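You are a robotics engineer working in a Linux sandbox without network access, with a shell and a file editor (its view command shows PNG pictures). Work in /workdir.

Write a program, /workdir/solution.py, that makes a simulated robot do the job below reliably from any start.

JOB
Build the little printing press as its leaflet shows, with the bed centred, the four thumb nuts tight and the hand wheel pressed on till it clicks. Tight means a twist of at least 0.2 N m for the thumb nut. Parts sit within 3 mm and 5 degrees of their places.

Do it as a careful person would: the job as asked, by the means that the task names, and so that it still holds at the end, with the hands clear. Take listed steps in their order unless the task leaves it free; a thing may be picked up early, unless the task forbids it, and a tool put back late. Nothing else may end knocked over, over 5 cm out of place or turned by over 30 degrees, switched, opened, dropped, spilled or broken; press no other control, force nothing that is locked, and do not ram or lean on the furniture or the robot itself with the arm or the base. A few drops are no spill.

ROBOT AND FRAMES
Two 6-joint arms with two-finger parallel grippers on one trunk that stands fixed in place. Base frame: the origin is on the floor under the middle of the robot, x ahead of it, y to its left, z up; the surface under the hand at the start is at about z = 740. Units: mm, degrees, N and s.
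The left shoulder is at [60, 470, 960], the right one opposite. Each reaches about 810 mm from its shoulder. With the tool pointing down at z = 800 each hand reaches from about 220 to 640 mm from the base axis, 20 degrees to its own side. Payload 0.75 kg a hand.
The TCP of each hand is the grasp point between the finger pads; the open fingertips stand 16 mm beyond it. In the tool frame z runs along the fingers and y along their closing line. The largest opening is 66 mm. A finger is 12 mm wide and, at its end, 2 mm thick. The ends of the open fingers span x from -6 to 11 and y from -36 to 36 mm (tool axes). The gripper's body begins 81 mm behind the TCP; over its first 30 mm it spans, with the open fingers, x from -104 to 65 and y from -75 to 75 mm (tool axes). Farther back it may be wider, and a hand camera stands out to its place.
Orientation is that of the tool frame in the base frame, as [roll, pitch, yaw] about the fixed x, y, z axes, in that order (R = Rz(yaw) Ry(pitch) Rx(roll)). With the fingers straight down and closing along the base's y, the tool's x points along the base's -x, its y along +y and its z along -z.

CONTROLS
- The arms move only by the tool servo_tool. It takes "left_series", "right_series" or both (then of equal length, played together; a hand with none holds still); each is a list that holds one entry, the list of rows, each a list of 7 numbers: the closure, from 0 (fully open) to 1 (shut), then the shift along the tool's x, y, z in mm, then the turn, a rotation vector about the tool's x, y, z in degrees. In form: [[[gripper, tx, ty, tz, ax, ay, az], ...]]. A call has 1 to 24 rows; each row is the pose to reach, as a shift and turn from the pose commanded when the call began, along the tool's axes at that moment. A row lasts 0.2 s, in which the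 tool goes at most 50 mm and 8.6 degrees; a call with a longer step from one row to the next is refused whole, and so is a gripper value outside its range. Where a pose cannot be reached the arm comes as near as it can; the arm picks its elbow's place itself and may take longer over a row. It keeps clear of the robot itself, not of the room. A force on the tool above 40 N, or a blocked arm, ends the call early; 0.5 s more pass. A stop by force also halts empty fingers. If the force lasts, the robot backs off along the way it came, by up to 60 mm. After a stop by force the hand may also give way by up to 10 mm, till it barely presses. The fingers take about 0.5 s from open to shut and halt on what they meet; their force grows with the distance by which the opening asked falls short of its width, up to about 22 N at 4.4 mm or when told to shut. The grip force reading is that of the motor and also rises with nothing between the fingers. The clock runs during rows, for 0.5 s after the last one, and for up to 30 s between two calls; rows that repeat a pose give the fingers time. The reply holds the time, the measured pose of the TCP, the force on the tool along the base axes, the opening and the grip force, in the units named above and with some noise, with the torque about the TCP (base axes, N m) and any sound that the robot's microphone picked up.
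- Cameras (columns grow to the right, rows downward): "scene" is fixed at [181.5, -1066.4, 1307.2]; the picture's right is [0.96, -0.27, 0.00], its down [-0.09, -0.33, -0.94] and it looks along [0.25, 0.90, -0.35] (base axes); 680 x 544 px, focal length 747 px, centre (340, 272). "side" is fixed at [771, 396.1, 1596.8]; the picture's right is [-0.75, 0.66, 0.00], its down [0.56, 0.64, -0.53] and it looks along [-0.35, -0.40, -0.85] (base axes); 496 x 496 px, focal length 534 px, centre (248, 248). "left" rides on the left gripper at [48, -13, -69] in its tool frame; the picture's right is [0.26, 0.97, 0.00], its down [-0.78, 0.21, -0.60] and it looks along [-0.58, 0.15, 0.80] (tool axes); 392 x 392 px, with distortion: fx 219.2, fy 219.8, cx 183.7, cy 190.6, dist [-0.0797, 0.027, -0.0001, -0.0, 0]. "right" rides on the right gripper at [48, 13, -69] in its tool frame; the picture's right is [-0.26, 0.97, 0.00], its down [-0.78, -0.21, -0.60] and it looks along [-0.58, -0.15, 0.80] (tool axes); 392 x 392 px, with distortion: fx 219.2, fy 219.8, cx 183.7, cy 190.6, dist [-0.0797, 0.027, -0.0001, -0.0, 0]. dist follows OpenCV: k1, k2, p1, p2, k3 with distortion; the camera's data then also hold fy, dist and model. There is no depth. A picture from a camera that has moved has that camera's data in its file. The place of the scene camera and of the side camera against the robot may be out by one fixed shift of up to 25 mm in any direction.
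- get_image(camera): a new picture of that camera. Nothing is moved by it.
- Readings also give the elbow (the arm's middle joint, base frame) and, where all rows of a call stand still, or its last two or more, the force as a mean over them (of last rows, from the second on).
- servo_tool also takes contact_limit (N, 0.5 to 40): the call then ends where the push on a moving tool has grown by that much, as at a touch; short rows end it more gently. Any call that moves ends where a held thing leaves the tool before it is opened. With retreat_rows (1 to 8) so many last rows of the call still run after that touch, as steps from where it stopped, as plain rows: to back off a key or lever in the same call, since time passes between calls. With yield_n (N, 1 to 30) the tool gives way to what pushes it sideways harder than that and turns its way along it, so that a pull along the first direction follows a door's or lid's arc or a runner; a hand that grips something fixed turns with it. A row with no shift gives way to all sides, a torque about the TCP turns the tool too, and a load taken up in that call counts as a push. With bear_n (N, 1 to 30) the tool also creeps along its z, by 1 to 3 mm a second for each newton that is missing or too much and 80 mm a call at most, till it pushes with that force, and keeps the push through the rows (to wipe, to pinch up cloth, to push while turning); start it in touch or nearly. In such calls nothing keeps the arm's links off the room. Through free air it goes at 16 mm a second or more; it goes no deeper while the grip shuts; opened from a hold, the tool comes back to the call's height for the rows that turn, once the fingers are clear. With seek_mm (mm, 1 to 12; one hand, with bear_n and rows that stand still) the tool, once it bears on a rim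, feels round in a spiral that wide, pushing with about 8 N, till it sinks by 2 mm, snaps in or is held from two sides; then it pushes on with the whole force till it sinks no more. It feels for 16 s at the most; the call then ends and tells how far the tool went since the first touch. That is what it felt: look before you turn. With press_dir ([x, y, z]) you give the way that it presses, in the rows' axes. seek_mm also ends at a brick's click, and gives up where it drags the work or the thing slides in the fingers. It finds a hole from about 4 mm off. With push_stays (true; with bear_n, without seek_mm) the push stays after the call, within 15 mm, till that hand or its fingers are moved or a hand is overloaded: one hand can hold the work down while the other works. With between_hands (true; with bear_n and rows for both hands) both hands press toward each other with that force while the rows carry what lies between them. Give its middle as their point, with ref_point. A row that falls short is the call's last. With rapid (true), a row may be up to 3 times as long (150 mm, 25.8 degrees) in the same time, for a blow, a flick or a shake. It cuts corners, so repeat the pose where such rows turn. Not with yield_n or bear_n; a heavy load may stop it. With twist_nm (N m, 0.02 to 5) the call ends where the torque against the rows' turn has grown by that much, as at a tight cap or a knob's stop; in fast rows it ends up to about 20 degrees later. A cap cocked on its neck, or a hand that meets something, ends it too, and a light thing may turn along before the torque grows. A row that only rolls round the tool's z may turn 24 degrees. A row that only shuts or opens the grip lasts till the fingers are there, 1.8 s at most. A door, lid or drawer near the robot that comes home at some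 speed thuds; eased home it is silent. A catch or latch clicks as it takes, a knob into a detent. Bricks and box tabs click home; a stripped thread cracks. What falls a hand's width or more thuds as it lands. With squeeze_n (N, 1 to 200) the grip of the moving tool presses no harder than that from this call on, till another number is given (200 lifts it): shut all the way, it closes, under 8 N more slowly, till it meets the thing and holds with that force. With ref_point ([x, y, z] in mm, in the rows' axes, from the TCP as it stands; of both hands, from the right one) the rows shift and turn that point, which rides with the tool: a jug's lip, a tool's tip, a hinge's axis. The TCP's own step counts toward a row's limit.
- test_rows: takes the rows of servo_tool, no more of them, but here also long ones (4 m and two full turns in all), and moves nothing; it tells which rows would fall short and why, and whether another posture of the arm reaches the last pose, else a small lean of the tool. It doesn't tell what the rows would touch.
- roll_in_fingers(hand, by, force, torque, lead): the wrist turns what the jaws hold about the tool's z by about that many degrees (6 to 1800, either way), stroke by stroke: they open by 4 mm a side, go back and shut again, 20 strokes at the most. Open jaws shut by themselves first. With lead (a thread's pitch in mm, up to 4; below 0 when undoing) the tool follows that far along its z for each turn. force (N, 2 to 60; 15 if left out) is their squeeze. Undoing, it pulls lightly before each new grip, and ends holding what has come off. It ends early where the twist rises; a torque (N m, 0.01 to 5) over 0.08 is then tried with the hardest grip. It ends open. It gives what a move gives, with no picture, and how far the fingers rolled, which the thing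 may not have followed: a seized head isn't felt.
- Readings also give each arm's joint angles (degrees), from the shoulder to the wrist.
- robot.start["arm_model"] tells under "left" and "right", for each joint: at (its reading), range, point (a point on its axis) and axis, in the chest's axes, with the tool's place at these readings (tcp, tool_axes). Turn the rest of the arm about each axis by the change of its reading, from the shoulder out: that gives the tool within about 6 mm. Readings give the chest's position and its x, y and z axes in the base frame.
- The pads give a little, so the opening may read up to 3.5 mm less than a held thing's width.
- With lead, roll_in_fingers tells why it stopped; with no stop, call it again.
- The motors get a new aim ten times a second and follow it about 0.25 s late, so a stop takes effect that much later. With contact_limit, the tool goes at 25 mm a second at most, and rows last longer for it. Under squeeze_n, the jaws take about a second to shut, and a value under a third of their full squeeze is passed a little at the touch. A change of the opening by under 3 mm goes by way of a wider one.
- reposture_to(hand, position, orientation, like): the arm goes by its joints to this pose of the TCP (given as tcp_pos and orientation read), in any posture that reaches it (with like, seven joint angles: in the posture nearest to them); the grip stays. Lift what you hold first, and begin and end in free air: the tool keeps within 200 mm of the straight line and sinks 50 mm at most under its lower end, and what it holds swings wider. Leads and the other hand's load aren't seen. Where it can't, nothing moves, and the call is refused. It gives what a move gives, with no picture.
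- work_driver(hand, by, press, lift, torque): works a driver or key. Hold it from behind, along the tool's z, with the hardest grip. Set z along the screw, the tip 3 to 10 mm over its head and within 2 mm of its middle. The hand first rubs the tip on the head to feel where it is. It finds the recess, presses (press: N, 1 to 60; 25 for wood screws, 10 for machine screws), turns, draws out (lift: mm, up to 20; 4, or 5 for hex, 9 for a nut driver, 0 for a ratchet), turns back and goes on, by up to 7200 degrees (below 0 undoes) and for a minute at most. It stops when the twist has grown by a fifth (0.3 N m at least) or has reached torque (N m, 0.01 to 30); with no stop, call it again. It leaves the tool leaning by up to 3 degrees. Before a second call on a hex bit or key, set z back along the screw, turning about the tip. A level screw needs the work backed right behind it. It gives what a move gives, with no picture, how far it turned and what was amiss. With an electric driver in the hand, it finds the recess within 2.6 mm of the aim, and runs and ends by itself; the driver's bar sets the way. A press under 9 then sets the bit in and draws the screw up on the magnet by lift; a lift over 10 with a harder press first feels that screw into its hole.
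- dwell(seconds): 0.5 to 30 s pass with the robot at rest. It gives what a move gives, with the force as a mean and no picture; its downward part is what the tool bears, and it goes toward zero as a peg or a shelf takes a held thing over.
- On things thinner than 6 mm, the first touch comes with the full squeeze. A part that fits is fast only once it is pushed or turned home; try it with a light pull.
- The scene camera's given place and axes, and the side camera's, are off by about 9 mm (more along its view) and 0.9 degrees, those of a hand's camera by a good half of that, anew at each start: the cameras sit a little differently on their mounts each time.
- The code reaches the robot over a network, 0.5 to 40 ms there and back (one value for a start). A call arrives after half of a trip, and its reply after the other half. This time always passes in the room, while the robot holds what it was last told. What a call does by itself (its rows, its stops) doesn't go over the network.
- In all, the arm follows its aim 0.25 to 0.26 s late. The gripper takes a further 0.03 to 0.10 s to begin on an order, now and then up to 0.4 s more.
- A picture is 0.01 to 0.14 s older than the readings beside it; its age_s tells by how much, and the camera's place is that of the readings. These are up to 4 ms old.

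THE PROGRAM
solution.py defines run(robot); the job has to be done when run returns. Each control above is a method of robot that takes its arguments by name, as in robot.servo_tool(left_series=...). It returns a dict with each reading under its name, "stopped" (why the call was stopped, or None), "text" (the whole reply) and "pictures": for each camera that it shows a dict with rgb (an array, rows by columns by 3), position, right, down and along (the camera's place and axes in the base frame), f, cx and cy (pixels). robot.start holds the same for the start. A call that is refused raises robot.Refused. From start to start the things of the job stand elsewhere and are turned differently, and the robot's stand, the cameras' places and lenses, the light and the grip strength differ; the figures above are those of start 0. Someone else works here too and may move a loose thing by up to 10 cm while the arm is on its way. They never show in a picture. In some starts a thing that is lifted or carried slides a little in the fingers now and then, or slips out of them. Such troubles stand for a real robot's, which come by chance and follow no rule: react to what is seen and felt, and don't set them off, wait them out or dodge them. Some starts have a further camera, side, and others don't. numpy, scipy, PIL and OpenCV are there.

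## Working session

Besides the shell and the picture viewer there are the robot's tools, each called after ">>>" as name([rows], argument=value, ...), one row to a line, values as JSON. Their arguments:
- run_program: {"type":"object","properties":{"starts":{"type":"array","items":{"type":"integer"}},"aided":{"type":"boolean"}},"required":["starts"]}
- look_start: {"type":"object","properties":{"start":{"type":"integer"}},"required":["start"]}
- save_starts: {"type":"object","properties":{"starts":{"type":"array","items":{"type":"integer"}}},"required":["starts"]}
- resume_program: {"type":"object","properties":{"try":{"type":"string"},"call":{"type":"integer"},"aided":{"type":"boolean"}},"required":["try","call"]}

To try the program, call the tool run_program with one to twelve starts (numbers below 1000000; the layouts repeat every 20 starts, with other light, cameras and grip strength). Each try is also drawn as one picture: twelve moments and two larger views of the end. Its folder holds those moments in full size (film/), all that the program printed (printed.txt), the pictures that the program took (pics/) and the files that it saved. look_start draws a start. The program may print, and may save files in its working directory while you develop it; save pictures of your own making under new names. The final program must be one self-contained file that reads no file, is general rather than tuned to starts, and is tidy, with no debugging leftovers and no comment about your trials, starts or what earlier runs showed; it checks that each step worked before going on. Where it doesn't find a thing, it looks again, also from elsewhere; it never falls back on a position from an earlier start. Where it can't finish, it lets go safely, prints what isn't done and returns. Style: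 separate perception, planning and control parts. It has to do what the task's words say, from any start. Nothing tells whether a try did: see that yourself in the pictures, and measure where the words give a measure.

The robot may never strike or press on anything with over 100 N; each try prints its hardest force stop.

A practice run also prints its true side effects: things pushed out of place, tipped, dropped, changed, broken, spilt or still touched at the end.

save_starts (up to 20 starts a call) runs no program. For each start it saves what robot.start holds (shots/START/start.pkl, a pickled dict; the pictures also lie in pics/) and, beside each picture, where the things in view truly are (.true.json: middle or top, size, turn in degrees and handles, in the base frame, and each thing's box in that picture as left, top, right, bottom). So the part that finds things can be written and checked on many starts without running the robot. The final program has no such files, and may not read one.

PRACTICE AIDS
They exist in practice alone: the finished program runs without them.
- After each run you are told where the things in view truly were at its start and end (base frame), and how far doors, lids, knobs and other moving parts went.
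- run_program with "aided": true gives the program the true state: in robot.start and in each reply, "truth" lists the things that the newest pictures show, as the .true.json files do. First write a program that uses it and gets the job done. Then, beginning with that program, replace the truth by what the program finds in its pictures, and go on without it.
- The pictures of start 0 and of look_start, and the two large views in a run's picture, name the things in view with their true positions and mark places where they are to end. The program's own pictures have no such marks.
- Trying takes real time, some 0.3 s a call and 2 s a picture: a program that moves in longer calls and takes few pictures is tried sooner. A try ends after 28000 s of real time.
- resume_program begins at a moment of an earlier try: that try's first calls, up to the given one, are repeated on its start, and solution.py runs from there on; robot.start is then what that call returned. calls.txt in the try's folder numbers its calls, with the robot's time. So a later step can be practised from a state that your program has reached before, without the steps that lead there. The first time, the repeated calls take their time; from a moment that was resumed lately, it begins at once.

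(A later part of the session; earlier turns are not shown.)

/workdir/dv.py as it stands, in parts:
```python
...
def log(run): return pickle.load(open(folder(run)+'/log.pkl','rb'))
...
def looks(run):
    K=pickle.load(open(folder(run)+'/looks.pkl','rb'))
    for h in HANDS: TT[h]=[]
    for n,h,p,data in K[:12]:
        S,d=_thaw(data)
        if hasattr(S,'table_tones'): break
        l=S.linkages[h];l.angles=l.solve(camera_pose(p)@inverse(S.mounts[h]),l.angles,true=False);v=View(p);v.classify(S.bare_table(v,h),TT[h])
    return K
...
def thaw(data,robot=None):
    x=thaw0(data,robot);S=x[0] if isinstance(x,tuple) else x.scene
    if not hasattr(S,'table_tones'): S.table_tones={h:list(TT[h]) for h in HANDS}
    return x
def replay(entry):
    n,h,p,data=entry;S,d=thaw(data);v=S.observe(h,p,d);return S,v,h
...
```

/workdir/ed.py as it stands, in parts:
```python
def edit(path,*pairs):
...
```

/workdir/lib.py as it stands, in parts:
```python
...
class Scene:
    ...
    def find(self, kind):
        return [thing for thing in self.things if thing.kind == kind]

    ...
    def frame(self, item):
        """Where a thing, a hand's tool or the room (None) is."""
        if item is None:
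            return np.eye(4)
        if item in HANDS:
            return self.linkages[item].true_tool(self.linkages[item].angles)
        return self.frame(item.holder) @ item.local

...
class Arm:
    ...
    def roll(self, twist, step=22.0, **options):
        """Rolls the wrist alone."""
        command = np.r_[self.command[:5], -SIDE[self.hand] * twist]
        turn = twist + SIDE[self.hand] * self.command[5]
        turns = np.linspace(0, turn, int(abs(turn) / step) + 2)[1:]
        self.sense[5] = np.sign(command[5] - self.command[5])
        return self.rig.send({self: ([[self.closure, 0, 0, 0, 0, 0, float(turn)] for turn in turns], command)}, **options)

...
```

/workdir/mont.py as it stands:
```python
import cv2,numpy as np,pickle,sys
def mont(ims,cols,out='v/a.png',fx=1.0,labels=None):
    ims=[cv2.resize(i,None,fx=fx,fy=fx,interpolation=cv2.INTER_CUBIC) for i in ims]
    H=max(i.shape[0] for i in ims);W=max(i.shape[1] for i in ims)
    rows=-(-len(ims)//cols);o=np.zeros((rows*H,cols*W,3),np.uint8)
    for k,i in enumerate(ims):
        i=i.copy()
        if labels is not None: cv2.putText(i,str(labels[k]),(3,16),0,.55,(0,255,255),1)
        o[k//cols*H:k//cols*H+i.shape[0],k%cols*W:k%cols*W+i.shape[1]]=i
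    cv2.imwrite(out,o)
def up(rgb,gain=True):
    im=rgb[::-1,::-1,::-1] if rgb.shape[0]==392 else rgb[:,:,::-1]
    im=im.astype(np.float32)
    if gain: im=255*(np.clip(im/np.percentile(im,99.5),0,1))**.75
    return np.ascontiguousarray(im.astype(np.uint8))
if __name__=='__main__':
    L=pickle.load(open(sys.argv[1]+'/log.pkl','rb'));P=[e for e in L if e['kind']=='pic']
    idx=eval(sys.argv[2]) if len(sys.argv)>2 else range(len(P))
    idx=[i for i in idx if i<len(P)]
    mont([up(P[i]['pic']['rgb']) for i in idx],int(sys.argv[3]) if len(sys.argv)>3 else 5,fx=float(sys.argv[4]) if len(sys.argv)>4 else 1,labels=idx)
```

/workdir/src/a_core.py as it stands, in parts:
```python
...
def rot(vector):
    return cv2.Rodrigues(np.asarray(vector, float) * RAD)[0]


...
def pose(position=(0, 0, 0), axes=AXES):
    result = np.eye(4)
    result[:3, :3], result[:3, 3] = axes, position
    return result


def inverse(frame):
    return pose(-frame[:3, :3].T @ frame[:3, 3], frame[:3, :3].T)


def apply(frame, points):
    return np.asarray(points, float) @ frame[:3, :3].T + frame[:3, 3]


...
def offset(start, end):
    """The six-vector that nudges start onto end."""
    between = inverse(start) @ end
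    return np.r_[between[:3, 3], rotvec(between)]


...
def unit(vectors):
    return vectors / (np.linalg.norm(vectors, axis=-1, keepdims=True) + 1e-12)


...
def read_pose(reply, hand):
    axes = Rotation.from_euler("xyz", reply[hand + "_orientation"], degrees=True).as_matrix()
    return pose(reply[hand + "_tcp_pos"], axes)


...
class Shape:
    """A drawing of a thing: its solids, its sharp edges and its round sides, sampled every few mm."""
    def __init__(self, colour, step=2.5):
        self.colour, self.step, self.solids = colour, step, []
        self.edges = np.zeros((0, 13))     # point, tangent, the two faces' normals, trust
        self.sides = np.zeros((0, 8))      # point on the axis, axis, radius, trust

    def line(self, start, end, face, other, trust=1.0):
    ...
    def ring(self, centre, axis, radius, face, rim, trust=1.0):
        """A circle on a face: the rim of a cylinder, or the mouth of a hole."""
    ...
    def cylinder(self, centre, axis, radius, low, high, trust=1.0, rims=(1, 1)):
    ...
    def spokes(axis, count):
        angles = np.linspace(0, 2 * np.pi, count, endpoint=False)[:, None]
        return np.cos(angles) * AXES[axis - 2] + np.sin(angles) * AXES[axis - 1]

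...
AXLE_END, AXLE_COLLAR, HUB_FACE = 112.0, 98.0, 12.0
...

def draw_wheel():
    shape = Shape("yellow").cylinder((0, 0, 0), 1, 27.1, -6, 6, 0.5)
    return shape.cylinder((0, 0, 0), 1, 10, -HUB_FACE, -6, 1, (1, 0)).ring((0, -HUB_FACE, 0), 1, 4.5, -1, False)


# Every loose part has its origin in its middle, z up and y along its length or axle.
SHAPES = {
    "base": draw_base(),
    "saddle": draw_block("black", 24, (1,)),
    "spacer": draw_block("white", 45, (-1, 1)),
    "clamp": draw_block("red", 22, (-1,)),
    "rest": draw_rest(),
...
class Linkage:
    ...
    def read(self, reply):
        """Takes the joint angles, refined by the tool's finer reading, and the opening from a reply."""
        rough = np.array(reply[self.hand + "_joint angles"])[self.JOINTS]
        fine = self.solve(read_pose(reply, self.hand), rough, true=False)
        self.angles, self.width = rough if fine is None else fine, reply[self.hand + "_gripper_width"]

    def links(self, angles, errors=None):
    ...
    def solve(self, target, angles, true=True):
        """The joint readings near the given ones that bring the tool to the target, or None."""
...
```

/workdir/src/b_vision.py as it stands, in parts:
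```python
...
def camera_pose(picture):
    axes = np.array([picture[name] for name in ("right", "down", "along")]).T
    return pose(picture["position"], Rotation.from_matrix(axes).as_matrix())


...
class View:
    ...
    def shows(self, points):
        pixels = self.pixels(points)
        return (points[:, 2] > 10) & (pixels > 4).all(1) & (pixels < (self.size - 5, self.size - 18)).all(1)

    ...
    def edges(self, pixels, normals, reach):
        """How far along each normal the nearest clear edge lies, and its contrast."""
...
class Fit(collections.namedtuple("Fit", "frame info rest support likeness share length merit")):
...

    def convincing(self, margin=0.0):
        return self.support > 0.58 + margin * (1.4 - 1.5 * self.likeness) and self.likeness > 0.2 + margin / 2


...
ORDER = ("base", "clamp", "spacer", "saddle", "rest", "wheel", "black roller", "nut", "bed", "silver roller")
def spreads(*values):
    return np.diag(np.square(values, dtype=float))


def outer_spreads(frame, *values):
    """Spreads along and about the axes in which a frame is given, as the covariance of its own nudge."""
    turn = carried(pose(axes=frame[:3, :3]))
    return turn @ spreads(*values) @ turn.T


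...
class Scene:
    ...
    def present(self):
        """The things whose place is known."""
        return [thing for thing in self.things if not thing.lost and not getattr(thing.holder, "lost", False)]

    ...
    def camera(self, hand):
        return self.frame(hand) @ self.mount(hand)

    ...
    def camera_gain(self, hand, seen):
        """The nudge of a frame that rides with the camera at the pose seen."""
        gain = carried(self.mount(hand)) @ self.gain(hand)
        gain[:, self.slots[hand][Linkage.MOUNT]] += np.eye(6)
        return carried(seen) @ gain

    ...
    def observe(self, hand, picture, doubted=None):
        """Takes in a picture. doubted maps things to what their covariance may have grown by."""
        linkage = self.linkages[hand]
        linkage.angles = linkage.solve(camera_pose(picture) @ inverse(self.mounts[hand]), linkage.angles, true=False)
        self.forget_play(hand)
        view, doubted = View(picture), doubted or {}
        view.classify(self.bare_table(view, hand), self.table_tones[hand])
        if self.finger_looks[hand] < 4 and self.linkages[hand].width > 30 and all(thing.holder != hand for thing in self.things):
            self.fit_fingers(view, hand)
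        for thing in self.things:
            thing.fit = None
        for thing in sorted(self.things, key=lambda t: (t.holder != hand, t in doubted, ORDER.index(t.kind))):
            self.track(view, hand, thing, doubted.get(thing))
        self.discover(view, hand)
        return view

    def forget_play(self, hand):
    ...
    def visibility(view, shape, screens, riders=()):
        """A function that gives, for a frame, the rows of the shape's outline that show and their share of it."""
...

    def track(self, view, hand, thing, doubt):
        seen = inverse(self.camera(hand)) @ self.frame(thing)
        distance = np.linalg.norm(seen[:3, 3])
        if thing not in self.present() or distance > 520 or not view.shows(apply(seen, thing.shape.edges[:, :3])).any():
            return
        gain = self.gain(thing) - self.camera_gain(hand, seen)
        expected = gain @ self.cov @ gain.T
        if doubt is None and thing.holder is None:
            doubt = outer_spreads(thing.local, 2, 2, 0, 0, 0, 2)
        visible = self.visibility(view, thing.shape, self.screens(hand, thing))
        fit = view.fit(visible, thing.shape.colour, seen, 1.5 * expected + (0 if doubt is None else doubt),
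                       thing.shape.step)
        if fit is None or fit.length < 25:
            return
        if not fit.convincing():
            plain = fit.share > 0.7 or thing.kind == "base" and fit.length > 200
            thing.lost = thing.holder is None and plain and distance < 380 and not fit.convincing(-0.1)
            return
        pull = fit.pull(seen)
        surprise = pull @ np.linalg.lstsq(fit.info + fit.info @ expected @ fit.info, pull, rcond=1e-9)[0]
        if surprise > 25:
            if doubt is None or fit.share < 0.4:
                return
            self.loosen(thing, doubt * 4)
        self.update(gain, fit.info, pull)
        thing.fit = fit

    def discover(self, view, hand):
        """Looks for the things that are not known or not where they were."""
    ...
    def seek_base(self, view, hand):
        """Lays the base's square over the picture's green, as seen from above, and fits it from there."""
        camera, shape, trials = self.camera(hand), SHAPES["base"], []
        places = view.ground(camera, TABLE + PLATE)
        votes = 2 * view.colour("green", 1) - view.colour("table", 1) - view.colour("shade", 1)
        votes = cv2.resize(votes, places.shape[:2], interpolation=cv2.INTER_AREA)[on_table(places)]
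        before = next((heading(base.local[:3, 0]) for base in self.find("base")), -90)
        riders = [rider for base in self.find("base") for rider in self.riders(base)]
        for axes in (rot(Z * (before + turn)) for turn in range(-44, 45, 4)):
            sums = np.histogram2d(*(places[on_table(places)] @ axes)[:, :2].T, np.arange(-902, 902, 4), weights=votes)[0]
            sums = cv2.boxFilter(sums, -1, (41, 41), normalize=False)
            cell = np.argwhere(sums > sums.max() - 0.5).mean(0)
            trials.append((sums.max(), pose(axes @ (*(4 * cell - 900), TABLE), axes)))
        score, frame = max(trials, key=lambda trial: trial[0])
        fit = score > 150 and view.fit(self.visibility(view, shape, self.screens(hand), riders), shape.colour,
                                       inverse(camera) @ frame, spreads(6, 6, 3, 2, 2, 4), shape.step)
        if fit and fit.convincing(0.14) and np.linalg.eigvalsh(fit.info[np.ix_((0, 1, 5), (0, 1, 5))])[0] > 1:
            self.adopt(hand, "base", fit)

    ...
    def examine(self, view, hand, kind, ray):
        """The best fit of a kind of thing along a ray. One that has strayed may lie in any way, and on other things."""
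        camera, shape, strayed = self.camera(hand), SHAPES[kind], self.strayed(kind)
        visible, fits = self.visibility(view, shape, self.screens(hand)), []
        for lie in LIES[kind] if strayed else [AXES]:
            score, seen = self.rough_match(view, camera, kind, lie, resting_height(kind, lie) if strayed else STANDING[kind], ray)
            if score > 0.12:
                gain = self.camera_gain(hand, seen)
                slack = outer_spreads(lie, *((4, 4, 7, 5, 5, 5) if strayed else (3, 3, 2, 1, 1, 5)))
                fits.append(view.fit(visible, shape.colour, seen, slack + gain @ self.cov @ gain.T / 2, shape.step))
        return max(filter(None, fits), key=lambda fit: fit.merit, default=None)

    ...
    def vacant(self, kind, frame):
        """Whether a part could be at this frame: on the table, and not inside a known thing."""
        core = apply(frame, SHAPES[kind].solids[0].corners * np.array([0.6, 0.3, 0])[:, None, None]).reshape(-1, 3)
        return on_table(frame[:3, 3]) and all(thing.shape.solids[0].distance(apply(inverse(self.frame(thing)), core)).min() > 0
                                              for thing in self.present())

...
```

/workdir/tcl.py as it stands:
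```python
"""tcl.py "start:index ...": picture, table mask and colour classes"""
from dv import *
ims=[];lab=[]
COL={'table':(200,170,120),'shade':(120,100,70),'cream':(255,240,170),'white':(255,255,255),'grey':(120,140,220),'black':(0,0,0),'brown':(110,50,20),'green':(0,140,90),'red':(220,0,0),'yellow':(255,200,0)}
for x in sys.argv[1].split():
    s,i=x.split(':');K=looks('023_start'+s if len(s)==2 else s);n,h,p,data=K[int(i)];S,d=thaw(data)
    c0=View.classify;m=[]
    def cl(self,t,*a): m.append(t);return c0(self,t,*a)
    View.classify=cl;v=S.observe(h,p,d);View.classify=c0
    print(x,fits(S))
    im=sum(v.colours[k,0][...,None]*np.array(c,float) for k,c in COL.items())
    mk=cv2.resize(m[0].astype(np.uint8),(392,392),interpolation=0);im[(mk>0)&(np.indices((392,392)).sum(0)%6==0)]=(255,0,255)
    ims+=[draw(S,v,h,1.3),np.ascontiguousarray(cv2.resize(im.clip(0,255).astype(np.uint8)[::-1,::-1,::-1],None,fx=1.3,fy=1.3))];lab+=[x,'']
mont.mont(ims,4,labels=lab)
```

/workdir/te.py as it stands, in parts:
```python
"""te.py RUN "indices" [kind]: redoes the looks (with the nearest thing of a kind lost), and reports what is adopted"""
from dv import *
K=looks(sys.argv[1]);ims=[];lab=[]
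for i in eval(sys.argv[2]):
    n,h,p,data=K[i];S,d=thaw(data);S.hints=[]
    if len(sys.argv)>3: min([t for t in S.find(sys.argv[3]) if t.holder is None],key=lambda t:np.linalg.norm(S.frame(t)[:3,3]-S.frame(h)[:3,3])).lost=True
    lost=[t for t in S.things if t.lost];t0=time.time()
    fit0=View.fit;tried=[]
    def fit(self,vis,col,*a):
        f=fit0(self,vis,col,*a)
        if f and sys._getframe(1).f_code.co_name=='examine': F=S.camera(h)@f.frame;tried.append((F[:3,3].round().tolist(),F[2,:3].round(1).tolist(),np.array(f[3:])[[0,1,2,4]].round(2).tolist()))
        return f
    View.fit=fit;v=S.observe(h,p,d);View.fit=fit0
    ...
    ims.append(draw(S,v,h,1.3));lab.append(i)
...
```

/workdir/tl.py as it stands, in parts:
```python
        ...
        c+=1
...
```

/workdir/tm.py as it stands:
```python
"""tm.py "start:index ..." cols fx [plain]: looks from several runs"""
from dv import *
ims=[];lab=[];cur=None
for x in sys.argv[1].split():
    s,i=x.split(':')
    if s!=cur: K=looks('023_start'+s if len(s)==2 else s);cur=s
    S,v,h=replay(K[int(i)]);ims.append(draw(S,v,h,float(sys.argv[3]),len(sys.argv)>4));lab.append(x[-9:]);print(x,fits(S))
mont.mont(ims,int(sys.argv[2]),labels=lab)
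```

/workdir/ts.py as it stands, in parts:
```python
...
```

View /workdir/v/a.png

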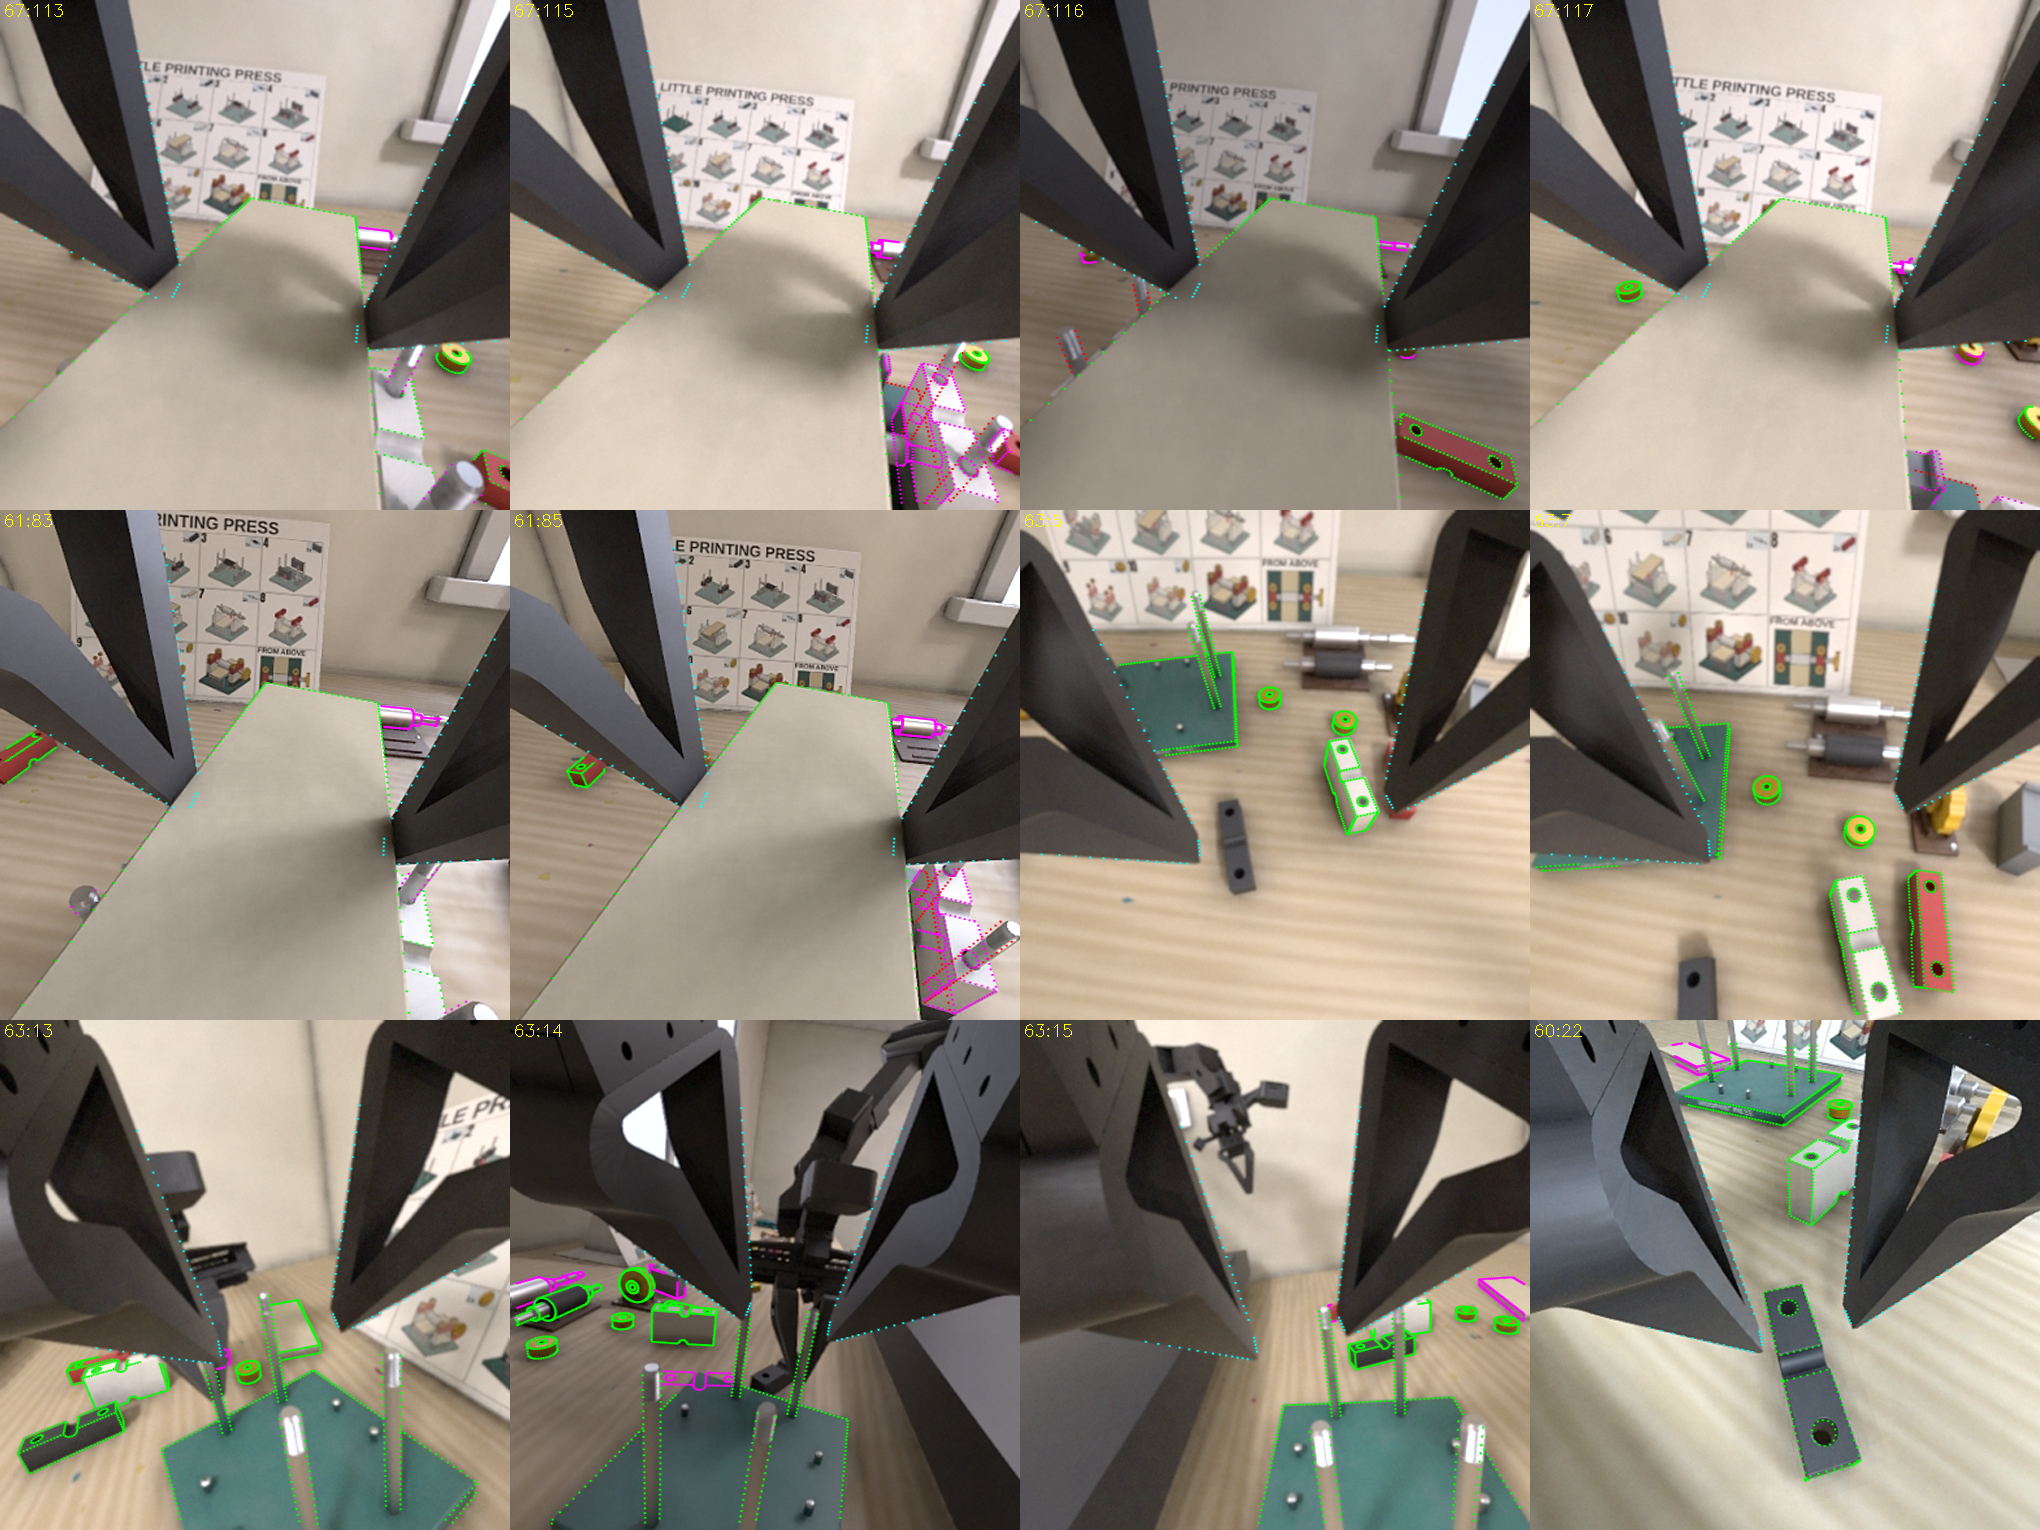

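```bash
cd /workdir && python3 te.py 023_start63 "[6]"; python3 tcl.py "63:6 63:11"; python3 - <<'E'
from dv import *
K=looks('023_start60')
for i in range(12):
    S,v,h=replay(K[i]);print(i,[(t.kind,S.frame(t)[:3,3].round(),t.fit and np.array(t.fit[3:6]).round(2)) for t in S.find('spacer') if t.fit or t.lost])
E
```

```text
6 right [] -> [] hints [(1.23, 'saddle', array([369., -56., 753.])), (1.21, 'saddle', array([369., -56., 753.])), (1.05, 'black roller', array([ 607., -157.,  761.]))] 3.1
      [423.0, -161.0, 774.0] [-0.0, 0.0, 1.0] [0.9, 0.57, 1.0, 87.13]
      [423.0, -161.0, 774.0] [-0.0, 0.0, 1.0] [0.89, 0.57, 1.0, 87.0]
      [423.0, -161.0, 775.0] [-0.0, 0.0, 1.0] [0.89, 0.57, 1.0, 86.51]
      [362.0, -59.0, 765.0] [0.0, 0.0, 1.0] [0.64, 0.59, 1.0, 51.73]
63:6 base:0.89/0.77 nut:1.00/0.83 nut:0.93/0.87 spacer:0.90/0.57
63:11 clamp:1.00/0.80 wheel:0.73/0.70 rest:0.78/0.52
0 [('spacer', array([342., 198., 763.]), array([1. , 0.5, 1. ]))]
1 []
2 [('spacer', array([654., 136., 762.]), None)]
3 [('spacer', array([653., 137., 762.]), None)]
4 [('spacer', array([651., 136., 763.]), None)]
5 [('spacer', array([335., 192., 763.]), array([1. , 0.7, 0.8])), ('spacer', array([651., 136., 763.]), None)]
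6 [('spacer', array([655., 141., 762.]), None)]
7 [('spacer', array([655., 140., 762.]), None)]
8 [('spacer', array([655., 139., 762.]), None)]
9 [('spacer', array([655., 140., 762.]), None)]
10 [('spacer', array([655., 139., 762.]), None)]
11 [('spacer', array([655., 139., 762.]), None)]
```

View /workdir/v/a.png

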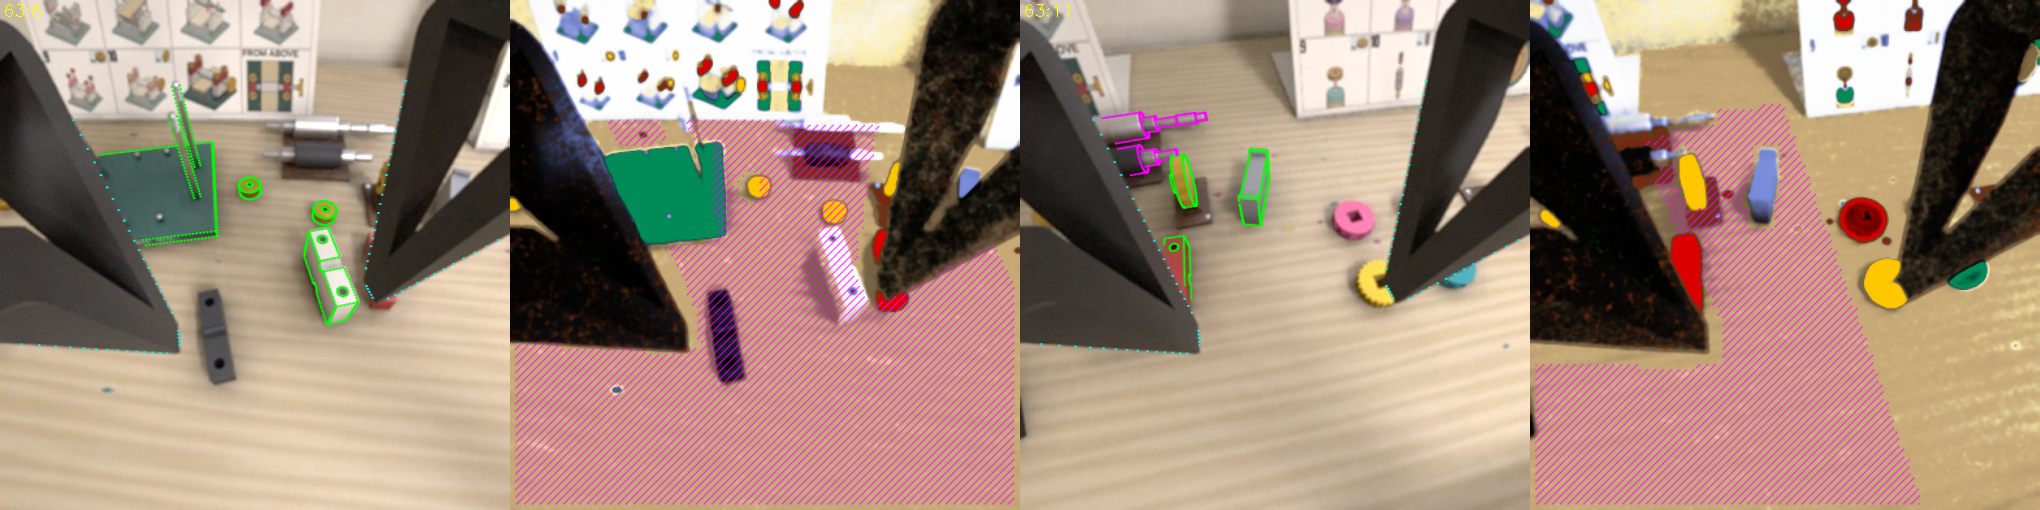

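```bash
cd /workdir && sed -n '/== 5 spacer/,/== 6 spacer/p' runs/023_start65/printed.txt | cut -c1-110 | tr -s ' ' | head -34; sed -n '/== 3 rest/,/== 4 rest/p' runs/023_start65/printed.txt | cut -c1-110 | tr -s ' '| head -24; python3 -c "
from dv import *
L=log('023_start65')
print([(i,r['clock'],r['stopped'][:90]) for i,(n,k,r) in enumerate(L) if r.get('stopped') and 'torque' not in r['stopped']])"
```

```text
== 5 spacer call 773 clock 979.0 real 1726
pick right spacer [ 391.8 -145.5 762.2] tilt 0 20 19.6 992.4
peck spacer [ 0.1 -0.4] [-0.1 -0.9 85.4 0.4 -0.3 0.2]
 slide 81.5 None [-0.3 0.5 81.4 -0. 0.1 -0.2] [0.9, 1.1, 4.5]
 slide 76.9 -0.1 [-1.1 0. 75.8 -0. 0.2 0. ] [1.9, 1.6, 3.3]
 slide 61.5 -1.0 [-1.6 0.5 67.8 0.2 0.1 0.3] [4.4, 5.6, 14.1]
 slide 63.3 -1.0 [-0.2 0.4 69.2 0. 0.4 -0.1] [10.9, 17.4, -2.3]
 slide 64.7 -1.0 [-0.2 0.4 68.1 0.1 0.2 0.1] [1.0, 3.3, 8.9]
 slide 63.6 -1.0 [-0.5 0.6 67.9 0.1 0.2 0.4] [2.1, 4.1, 12.0]
 slide 63.4 -1.0 [-0.8 0.6 68.1 0. -0.1 0.1] [0.2, -0.8, 11.0]
 slide 63.6 -1.0 [-0.9 -0.2 68. 0.1 0.3 0.2] [2.4, 2.8, 11.9]
 slide 63.5 -1.0 [-0.8 0.3 67.9 0. 0.5 0.1] [-0.1, -1.3, 8.9]
 slide 63.4 -1.0 [-0.6 0.6 68. 0.1 0.3 0.2] [3.3, 5.4, 13.1]
 slide 63.5 -1.0 [ 0.2 0.5 68. 0.3 0.2 0.2] [0.7, 4.0, 8.9]
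 slide 63.5 -1.0 [-0. 0.7 68. 0. 0.2 0.3] [0.6, 2.5, 10.8]
 slide 63.5 -1.0 [-1.3 0.7 67.8 -0.1 -0. 0.3] [1.5, 4.4, 13.9]
 slide 63.3 -1.0 [-0.9 0.8 68. 0.1 0.1 0.1] [3.8, 7.0, 13.1]
TROUBLE the spacer sticks on its way in 1031.1
pick right spacer [ 305.4 -214.2 762.8] tilt 0 20 19.6 1057.7
TROUBLE a part slipped out of the fingers 1059.1
DROPPED spacer [ 305.4 -213.9 799.2]
pick right clamp [ 434.9 -244.4 750.5] tilt 0 20 19.1 1079.8
pick right clamp [ 245.2 -124.5 750.9] tilt 1 20 19.3 1104.5
pick right spacer [ 333.2 -237.9 748.1] tilt 10 45 45.5 1140.3
pick right spacer [ 350.5 -215.1 749.9] tilt 40 45 44.1 1176.5
pick right spacer [ 351.1 -214.8 779.8] tilt 50 20 19.7 1202.6
pick right spacer [ 350.6 -215.1 762.9] tilt 0 20 19.3 1226.0
peck spacer [ 0.1 -0.4] [ 0.3 -0.4 85.3 0.1 -0.2 0.1]
 slide 81.5 None [-0.3 0.1 82.5 0.2 -0. 0.1] [1.1, 0.5, 4.6]
 slide 78.0 1.0 [-0.6 0.2 78.1 0.2 -0.1 0.1] [1.1, 0.6, 3.6]
 slide 61.5 1.1 [-0.2 -0.1 60.5 0.1 0.3 0. ] [1.7, 3.7, 4.6]
 slide 40.5 0.2 [-0.4 0.3 41.5 0.1 0.2 0. ] [0.8, 2.0, 3.9]
 slide 21.5 1.2 [-0.2 0. 20.3 -0. 0.2 0. ] [0.6, 2.6, 3.8]
 slide 0.3 -0.1 [-0.4 0.1 0.9 0.1 -0.2 -0.1] [-1.0, -0.6, 2.6]
== 3 rest call 221 clock 337.1 real 553
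pick right rest [ 582.7 -312. 762.8] tilt 0 20 19.4 351.9
peck rest [0. 0.] [ 0.7 -0.4 11.8 0.1 0.1 0.2]
 slide 8.5 None [ 1.6 0.9 10.7 0.4 -0.2 0.3] [-4.6, -11.8, 4.6]
 slide 6.2 2.2 [-0.4 0.1 6.3 -0. 0.2 -0. ] [-4.3, -6.8, 3.3]
 slide 1.8 2.3 [ 0.2 0.1 0.8 -0. -0. -0. ] [-8.7, -16.6, 2.7]
 slide -3.2 1.3 [ 0.1 0.2 0.7 0.1 0.2 -0.1] [3.5, 10.8, 12.2]
seated rest [ 1. -0.4 4.9 0.1 0.7 -0.2] [ 99. 46.9 100. ] 375.7
TROUBLE the rest does not sit at its place 375.7
pick right rest [261.2 20.1 783.9] tilt 1 20 19.0 386.0
peck rest [0. 0.] [-1.3 0.5 13.1 0.3 0.2 -0. ]
 slide 8.5 None [-1.6 1. 11. 0. 0.5 0.1] [-0.5, 0.9, 5.2]
 slide 6.5 2.5 [-3. 1.7 10.8 0.4 0.5 -0.2] [-7.4, -15.5, 6.0]
peck rest [0. 0.] [ 0.5 -0. 12.8 -0.6 -0.1 -0.2]
 slide 8.5 None [-0.1 0.1 7.9 -0.1 -0.1 0.1] [1.3, 1.9, 5.0]
 slide 3.4 -0.6 [-0.1 -0. 4.2 -0.1 -0.1 0.1] [1.3, 1.3, 5.5]
 slide -1 0.2 [-0.2 -0.1 4. -0.1 -0.1 0.1] [-3.5, -9.1, 12.3]
 slide -0.5 0.2 [ 0.1 -0.2 4.1 -0.1 -0.1 0.1] [-1.4, -2.7, 8.6]
 slide -0.4 0.2 [-0.1 0.1 3.6 0.1 0.3 0.2] [1.2, 3.5, 9.7]
 slide -0.9 0.2 [-0.2 0. 4.2 -0. -0.4 0.3] [-0.8, -0.2, 11.0]
 slide -0.3 0.2 [-0.2 0.2 3.9 -0. -0.4 0.1] [1.8, 2.7, 13.9]
 slide -0.6 0.2 [ 0. 0.2 3.9 -0.1 -0.4 0.1] [0.4, -1.9, 11.3]
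 slide -0.6 0.2 [ 0.3 0.1 3.6 -0. 0.2 -0.1] [4.2, 9.3, 9.5]
 slide -0.9 0.2 [ 0. -0.2 3.6 -0. 0.2 0.3] [4.5, 9.0, 11.4]
[(838, 1060.1, 'stopped in row 1 (right hand): the held thing left the tool; the commanded pose is now the'), (1042, 1444.3, 'stopped in row 1 (right hand): the force on the tool passed its limit at 51 N (the reading')]
```

```bash
cd /workdir
cat > e_.py <<'E'
from ed import edit
edit('src/a_core.py',
('''        self.colour, self.step, self.solids = colour, step, []
''','''        self.colour, self.step, self.solids = colour, step, []
        self.spin = 0.0                    # how far lobes may be turned about y without that being of any account
'''),
(('def draw_wheel():','# Every loose part'),'''def draw_wheel():
    shape = Shape("yellow").cylinder((0, 0, 0), 1, 27.1, -6, 6, 0.4, (0, 0))
    rim = Shape.spokes(1, 96) * (27 + np.cos(np.arange(96) * np.pi / 4))[:, None]
    for face, (start, end) in itertools.product((-Y, Y), zip(rim, np.roll(rim, -1, 0))):
        shape.line(start + 6 * face, end + 6 * face, face, unit(np.cross(end - start, Y)), 0.6)
    shape.spin = 9.0
    return shape.cylinder((0, 0, 0), 1, 10, -HUB_FACE, -6, 1, (1, 0)).ring((0, -HUB_FACE, 0), 1, 4.5, -1, False)


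'''),
('''        rough = np.array(reply[self.hand + "_joint angles"])[self.JOINTS]
        fine = self.solve(read_pose(reply, self.hand), rough, true=False)
        self.angles, self.width = rough if fine is None else fine, reply[self.hand + "_gripper_width"]
''','''        self.angles = np.array(reply[self.hand + "_joint angles"])[self.JOINTS]
        self.width = reply[self.hand + "_gripper_width"]
        self.refine(read_pose(reply, self.hand))

    def refine(self, tool):
        angles = self.solve(tool, self.angles, true=False)
        if angles is not None:
            self.angles = angles
'''),
)
edit('src/b_vision.py',
('''        linkage = self.linkages[hand]
        linkage.angles = linkage.solve(camera_pose(picture) @ inverse(self.mounts[hand]), linkage.angles, true=False)
''','''        self.linkages[hand].refine(camera_pose(picture) @ inverse(self.mounts[hand]))
'''),
('''        for thing in sorted(self.things, key=lambda t: (t.holder != hand, t in doubted, ORDER.index(t.kind))):
            self.track(view, hand, thing, doubted.get(thing))
        self.discover(view, hand)
        return view
''','''        strayed = [thing for thing in self.things if thing.lost]
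        for thing in sorted(self.things, key=lambda t: (t.holder != hand, t in doubted, ORDER.index(t.kind))):
            self.track(view, hand, thing, doubted.get(thing))
        self.discover(view, hand)
        for thing in strayed:
            if thing.lost and (thing.kind == "base" or self.vacant(thing.kind, thing.local)):
                thing.lost = False
                self.track(view, hand, thing, None, strict=True)
                thing.lost = thing.fit is None
        return view
'''),
('''    def convincing(self, margin=0.0):
''','''    def unspun(self, expected):
        """The fit without what it says of the turn about y."""
        share = self.info[4] / (self.info[4, 4] + 1e-9)
        return self._replace(frame=self.frame @ pose(axes=rot(Y * -offset(expected, self.frame)[4])),
                             info=self.info - np.outer(share, self.info[4]), rest=self.rest - share * self.rest[4])

    def convincing(self, margin=0.0):
'''),
(('    def track(self, view, hand, thing, doubt):','        if fit is None or fit.length < 25:'),
'''    def fit_shape(self, view, shape, screens, seen, cov, riders=()):
        fit = view.fit(self.visibility(view, shape, screens, riders), shape.colour, seen,
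                       cov + spreads(0, 0, 0, 0, shape.spin, 0), shape.step)
        return fit.unspun(seen) if fit and shape.spin else fit

    def track(self, view, hand, thing, doubt, strict=False):
        """Fits a thing about where it is expected. A mounted one is believed to have moved only on clear evidence."""
        seen = inverse(self.camera(hand)) @ self.frame(thing)
        distance = np.linalg.norm(seen[:3, 3])
        if thing not in self.present() or distance > 520 or not view.shows(apply(seen, thing.shape.edges[:, :3])).any():
            return
        gain = self.gain(thing) - self.camera_gain(hand, seen)
        expected, screens = gain @ self.cov @ gain.T, self.screens(hand, thing)
        if doubt is None and thing.holder is None:
            doubt = outer_spreads(thing.local, 2, 2, 0, 0, 0, 2)
        fit = None if doubt is None else self.fit_shape(view, thing.shape, screens, seen, 1.5 * expected + doubt)
        favour = 0.1 * isinstance(thing.holder, Thing)
        if fit is None or favour or fit.support < 0.8:
            firm = self.fit_shape(view, thing.shape, screens, seen, 1.5 * expected)
            if firm and (fit is None or firm.support + favour > fit.support):
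                fit = firm
'''),
('''        if fit is None or fit.length < 25:
            return
''','''        if fit is None or fit.length < 25 or strict and not (fit.convincing(0.12) and fit.length > 100):
            return
'''),
('''        fit = score > 150 and view.fit(self.visibility(view, shape, self.screens(hand), riders), shape.colour,
                                       inverse(camera) @ frame, spreads(6, 6, 3, 2, 2, 4), shape.step)
''','''        fit = score > 150 and self.fit_shape(view, shape, self.screens(hand), inverse(camera) @ frame,
                                             spreads(6, 6, 3, 2, 2, 4), riders)
'''),
('''        visible, fits = self.visibility(view, shape, self.screens(hand)), []
''','''        screens, fits = self.screens(hand), []
'''),
('''fits.append(view.fit(visible, shape.colour, seen, slack + gain @ self.cov @ gain.T / 2, shape.step))''',
'''fits.append(self.fit_shape(view, shape, screens, seen, slack + gain @ self.cov @ gain.T / 2))'''),
)
E
python3 e_.py && ./mk.sh t1.py && cat > z.py <<'E'
from dv import *
print(SHAPES['wheel'].edges[:2].round(2))
for s,idx in (('64',[227,228,229,230,231,232,233,236,237,238]),('60',[207,208,209,210,211,212,213,216,217]),('67',[306,307,308,309,310,311,312])):
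    K=looks('023_start'+s)
    for i in idx:
        S,d=thaw(K[i][3]);w=S.find('wheel')[0];L0=w.local.copy();w.lost=False;t0=time.time();v=S.observe(K[i][1],K[i][2],d)
        print(s,i,w.holder,w.fit and np.array(w.fit[3:6])*100,'moved',L0[:3,:3]@offset(L0,w.local)[:3],offset(L0,w.local)[3:],round(time.time()-t0,1))
E
python3 z.py; python3 tm.py "64:228 64:229 64:231 64:237 60:211 60:217 67:310 67:8" 4 1.3
```

```text
[[ 0.9 -6.  27.8  1.   0.  -0.2 -0.  -1.  -0.   0.2 -0.   1.   0.6]
 [ 2.7 -6.  27.2  0.9  0.  -0.5 -0.  -1.  -0.   0.5 -0.   0.9  0.6]]
64 227 None [ 77.8  74.4 100. ] moved [ 0.  0. -0.] [ 0. -0.  0.] 0.6
64 228 None [ 77.6  72.4 100. ] moved [ 0.1 -0.  -0. ] [ 0. -0.  0.] 0.5
64 229 right [95.8 70.1 91.9] moved [ 0.6 -0.   0.3] [ 0.4 -0.   0.1] 0.6
64 230 right [96.9 59.9 90.2] moved [ 0.5 -0.1  0.4] [ 0.4 -0.   0.1] 0.9
64 231 right [96.9 73.3 90.2] moved [ 0.5 -0.1  0.4] [0.4 0.  0.1] 0.9
64 232 right [95.5 73.4 89.4] moved [-0.6 -0.1  1.1] [ 0.8 -0.   0.1] 0.8
64 233 right [95.  73.8 91. ] moved [-0.4 -0.1  1. ] [ 0.2 -0.   0. ] 0.8
64 236 right [95.4 72.1 93.8] moved [ 1.2 -0.1  1.6] [4.3 0.  0.1] 1.0
64 237 base [ 94.1  76.4 100. ] moved [ 0.9 -0.2 -2.2] [3.7 0.  0.1] 0.9
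64 238 base [ 95.7  76.8 100. ] moved [-0.3 -0.1 -1.3] [0.7 0.  0. ] 0.8
60 207 None [ 80.2  73.6 100. ] moved [ 0. -0. -0.] [-0. -0.  0.] 0.5
60 208 None [ 76.2  72.6 100. ] moved [ 0.  0. -0.] [ 0. -0.  0.] 0.6
60 209 right [97.3 73.7 98.4] moved [ 0.9  0.2 -0.2] [ 0.2  0.  -0.3] 0.7
60 210 right [97.3 70.1 98.4] moved [-0.4  0.   0.6] [ 0.3  0.  -0.2] 1.0
60 211 right [97.3 75.7 98.4] moved [-0.2  0.   0.6] [ 0.  -0.  -0.1] 0.8
60 212 right [97.3 74.6 98.4] moved [-0.1 -0.   0.8] [-0.1 -0.  -0.1] 0.8
60 213 right [97.3 75.1 98.4] moved [-0.2 -0.   0.8] [-0.1  0.  -0. ] 0.9
60 216 right [93.9 74.9 98.2] moved [ 2.2 -0.3  1.5] [5.9 0.  2.5] 1.0
60 217 base [ 61.2  61.2 100. ] moved [ 0.3  0.1 -0.2] [-0.5 -0.   0. ] 0.9
67 306 None [ 75.4  73.7 100. ] moved [-0.  0.  0.] [ 0.  -0.   0.1] 0.7
67 307 None [ 75.6  72.2 100. ] moved [-0.  0.  0.] [0.  0.  0.1] 0.6
67 308 right [97.3 71.7 98.2] moved [-0.5  0.1 -1.6] [0.6 0.  0.2] 0.6
67 309 right [97.3 70.5 98.2] moved [-0.1  0.  -0.1] [ 0.2 -0.  -0. ] 0.7
67 310 right [97.3 74.6 98.2] moved [-0.2 -0.   0.4] [ 0.4  0.  -0. ] 0.8
67 311 right [98.3 74.2 98.2] moved [-0.2 -0.   0.4] [0.5 0.  0. ] 0.9
67 312 right [97.3 74.6 98.2] moved [-0.2 -0.   0.4] [ 0.5 -0.  -0. ] 0.8
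64:228 wheel:0.78/0.72
64:229 wheel*:0.96/0.70
64:231 clamp*:1.00/0.82 rest*:0.98/0.61 bed*:0.71/0.49 wheel*:0.97/0.73 nut*:0.81/0.51 nut*:0.83/0.53 clamp*:1.00/0.84 spacer*:1.00/0.84
64:237 base:1.00/0.83 nut*:0.93/0.65 clamp*:1.00/0.81 spacer*:1.00/0.37 nut*:0.92/0.71 rest*:0.93/0.52 bed*:0.93/0.54 wheel*:0.94/0.76 nut*:0.86/0.72 nut*:0.84/0.74 clamp*:1.00/0.78 spacer*:1.00/0.81
60:211 nut*:0.70/0.65 clamp*:1.00/0.85 nut*:0.68/0.45 rest*:0.94/0.26 bed*:0.79/0.33 spacer*:1.00/0.78 wheel*:0.97/0.76 nut*:0.80/0.65 nut*:0.85/0.65 clamp*:0.89/0.84
60:217 base:1.00/0.85 nut*:0.91/0.70 clamp*:1.00/0.83 nut*:0.90/0.74 bed*:0.92/0.46 spacer*:1.00/0.32 spacer*:1.00/0.73 wheel*:0.61/0.61 nut*:0.84/0.79 nut*:0.85/0.73 clamp*:1.00/0.78
67:310 nut*:0.83/0.46 nut*:0.87/0.72 clamp*:1.00/0.84 nut*:0.83/0.48 bed*:0.83/0.44 rest*:0.96/0.41 nut*:0.88/0.70 clamp*:0.95/0.81 wheel*:0.97/0.75
67:8 base:0.98/0.84 nut:0.97/0.80 nut:0.94/0.82 saddle:1.00/0.42 black :0.87/0.52 silver:0.78/0.58 wheel:0.91/0.69
```

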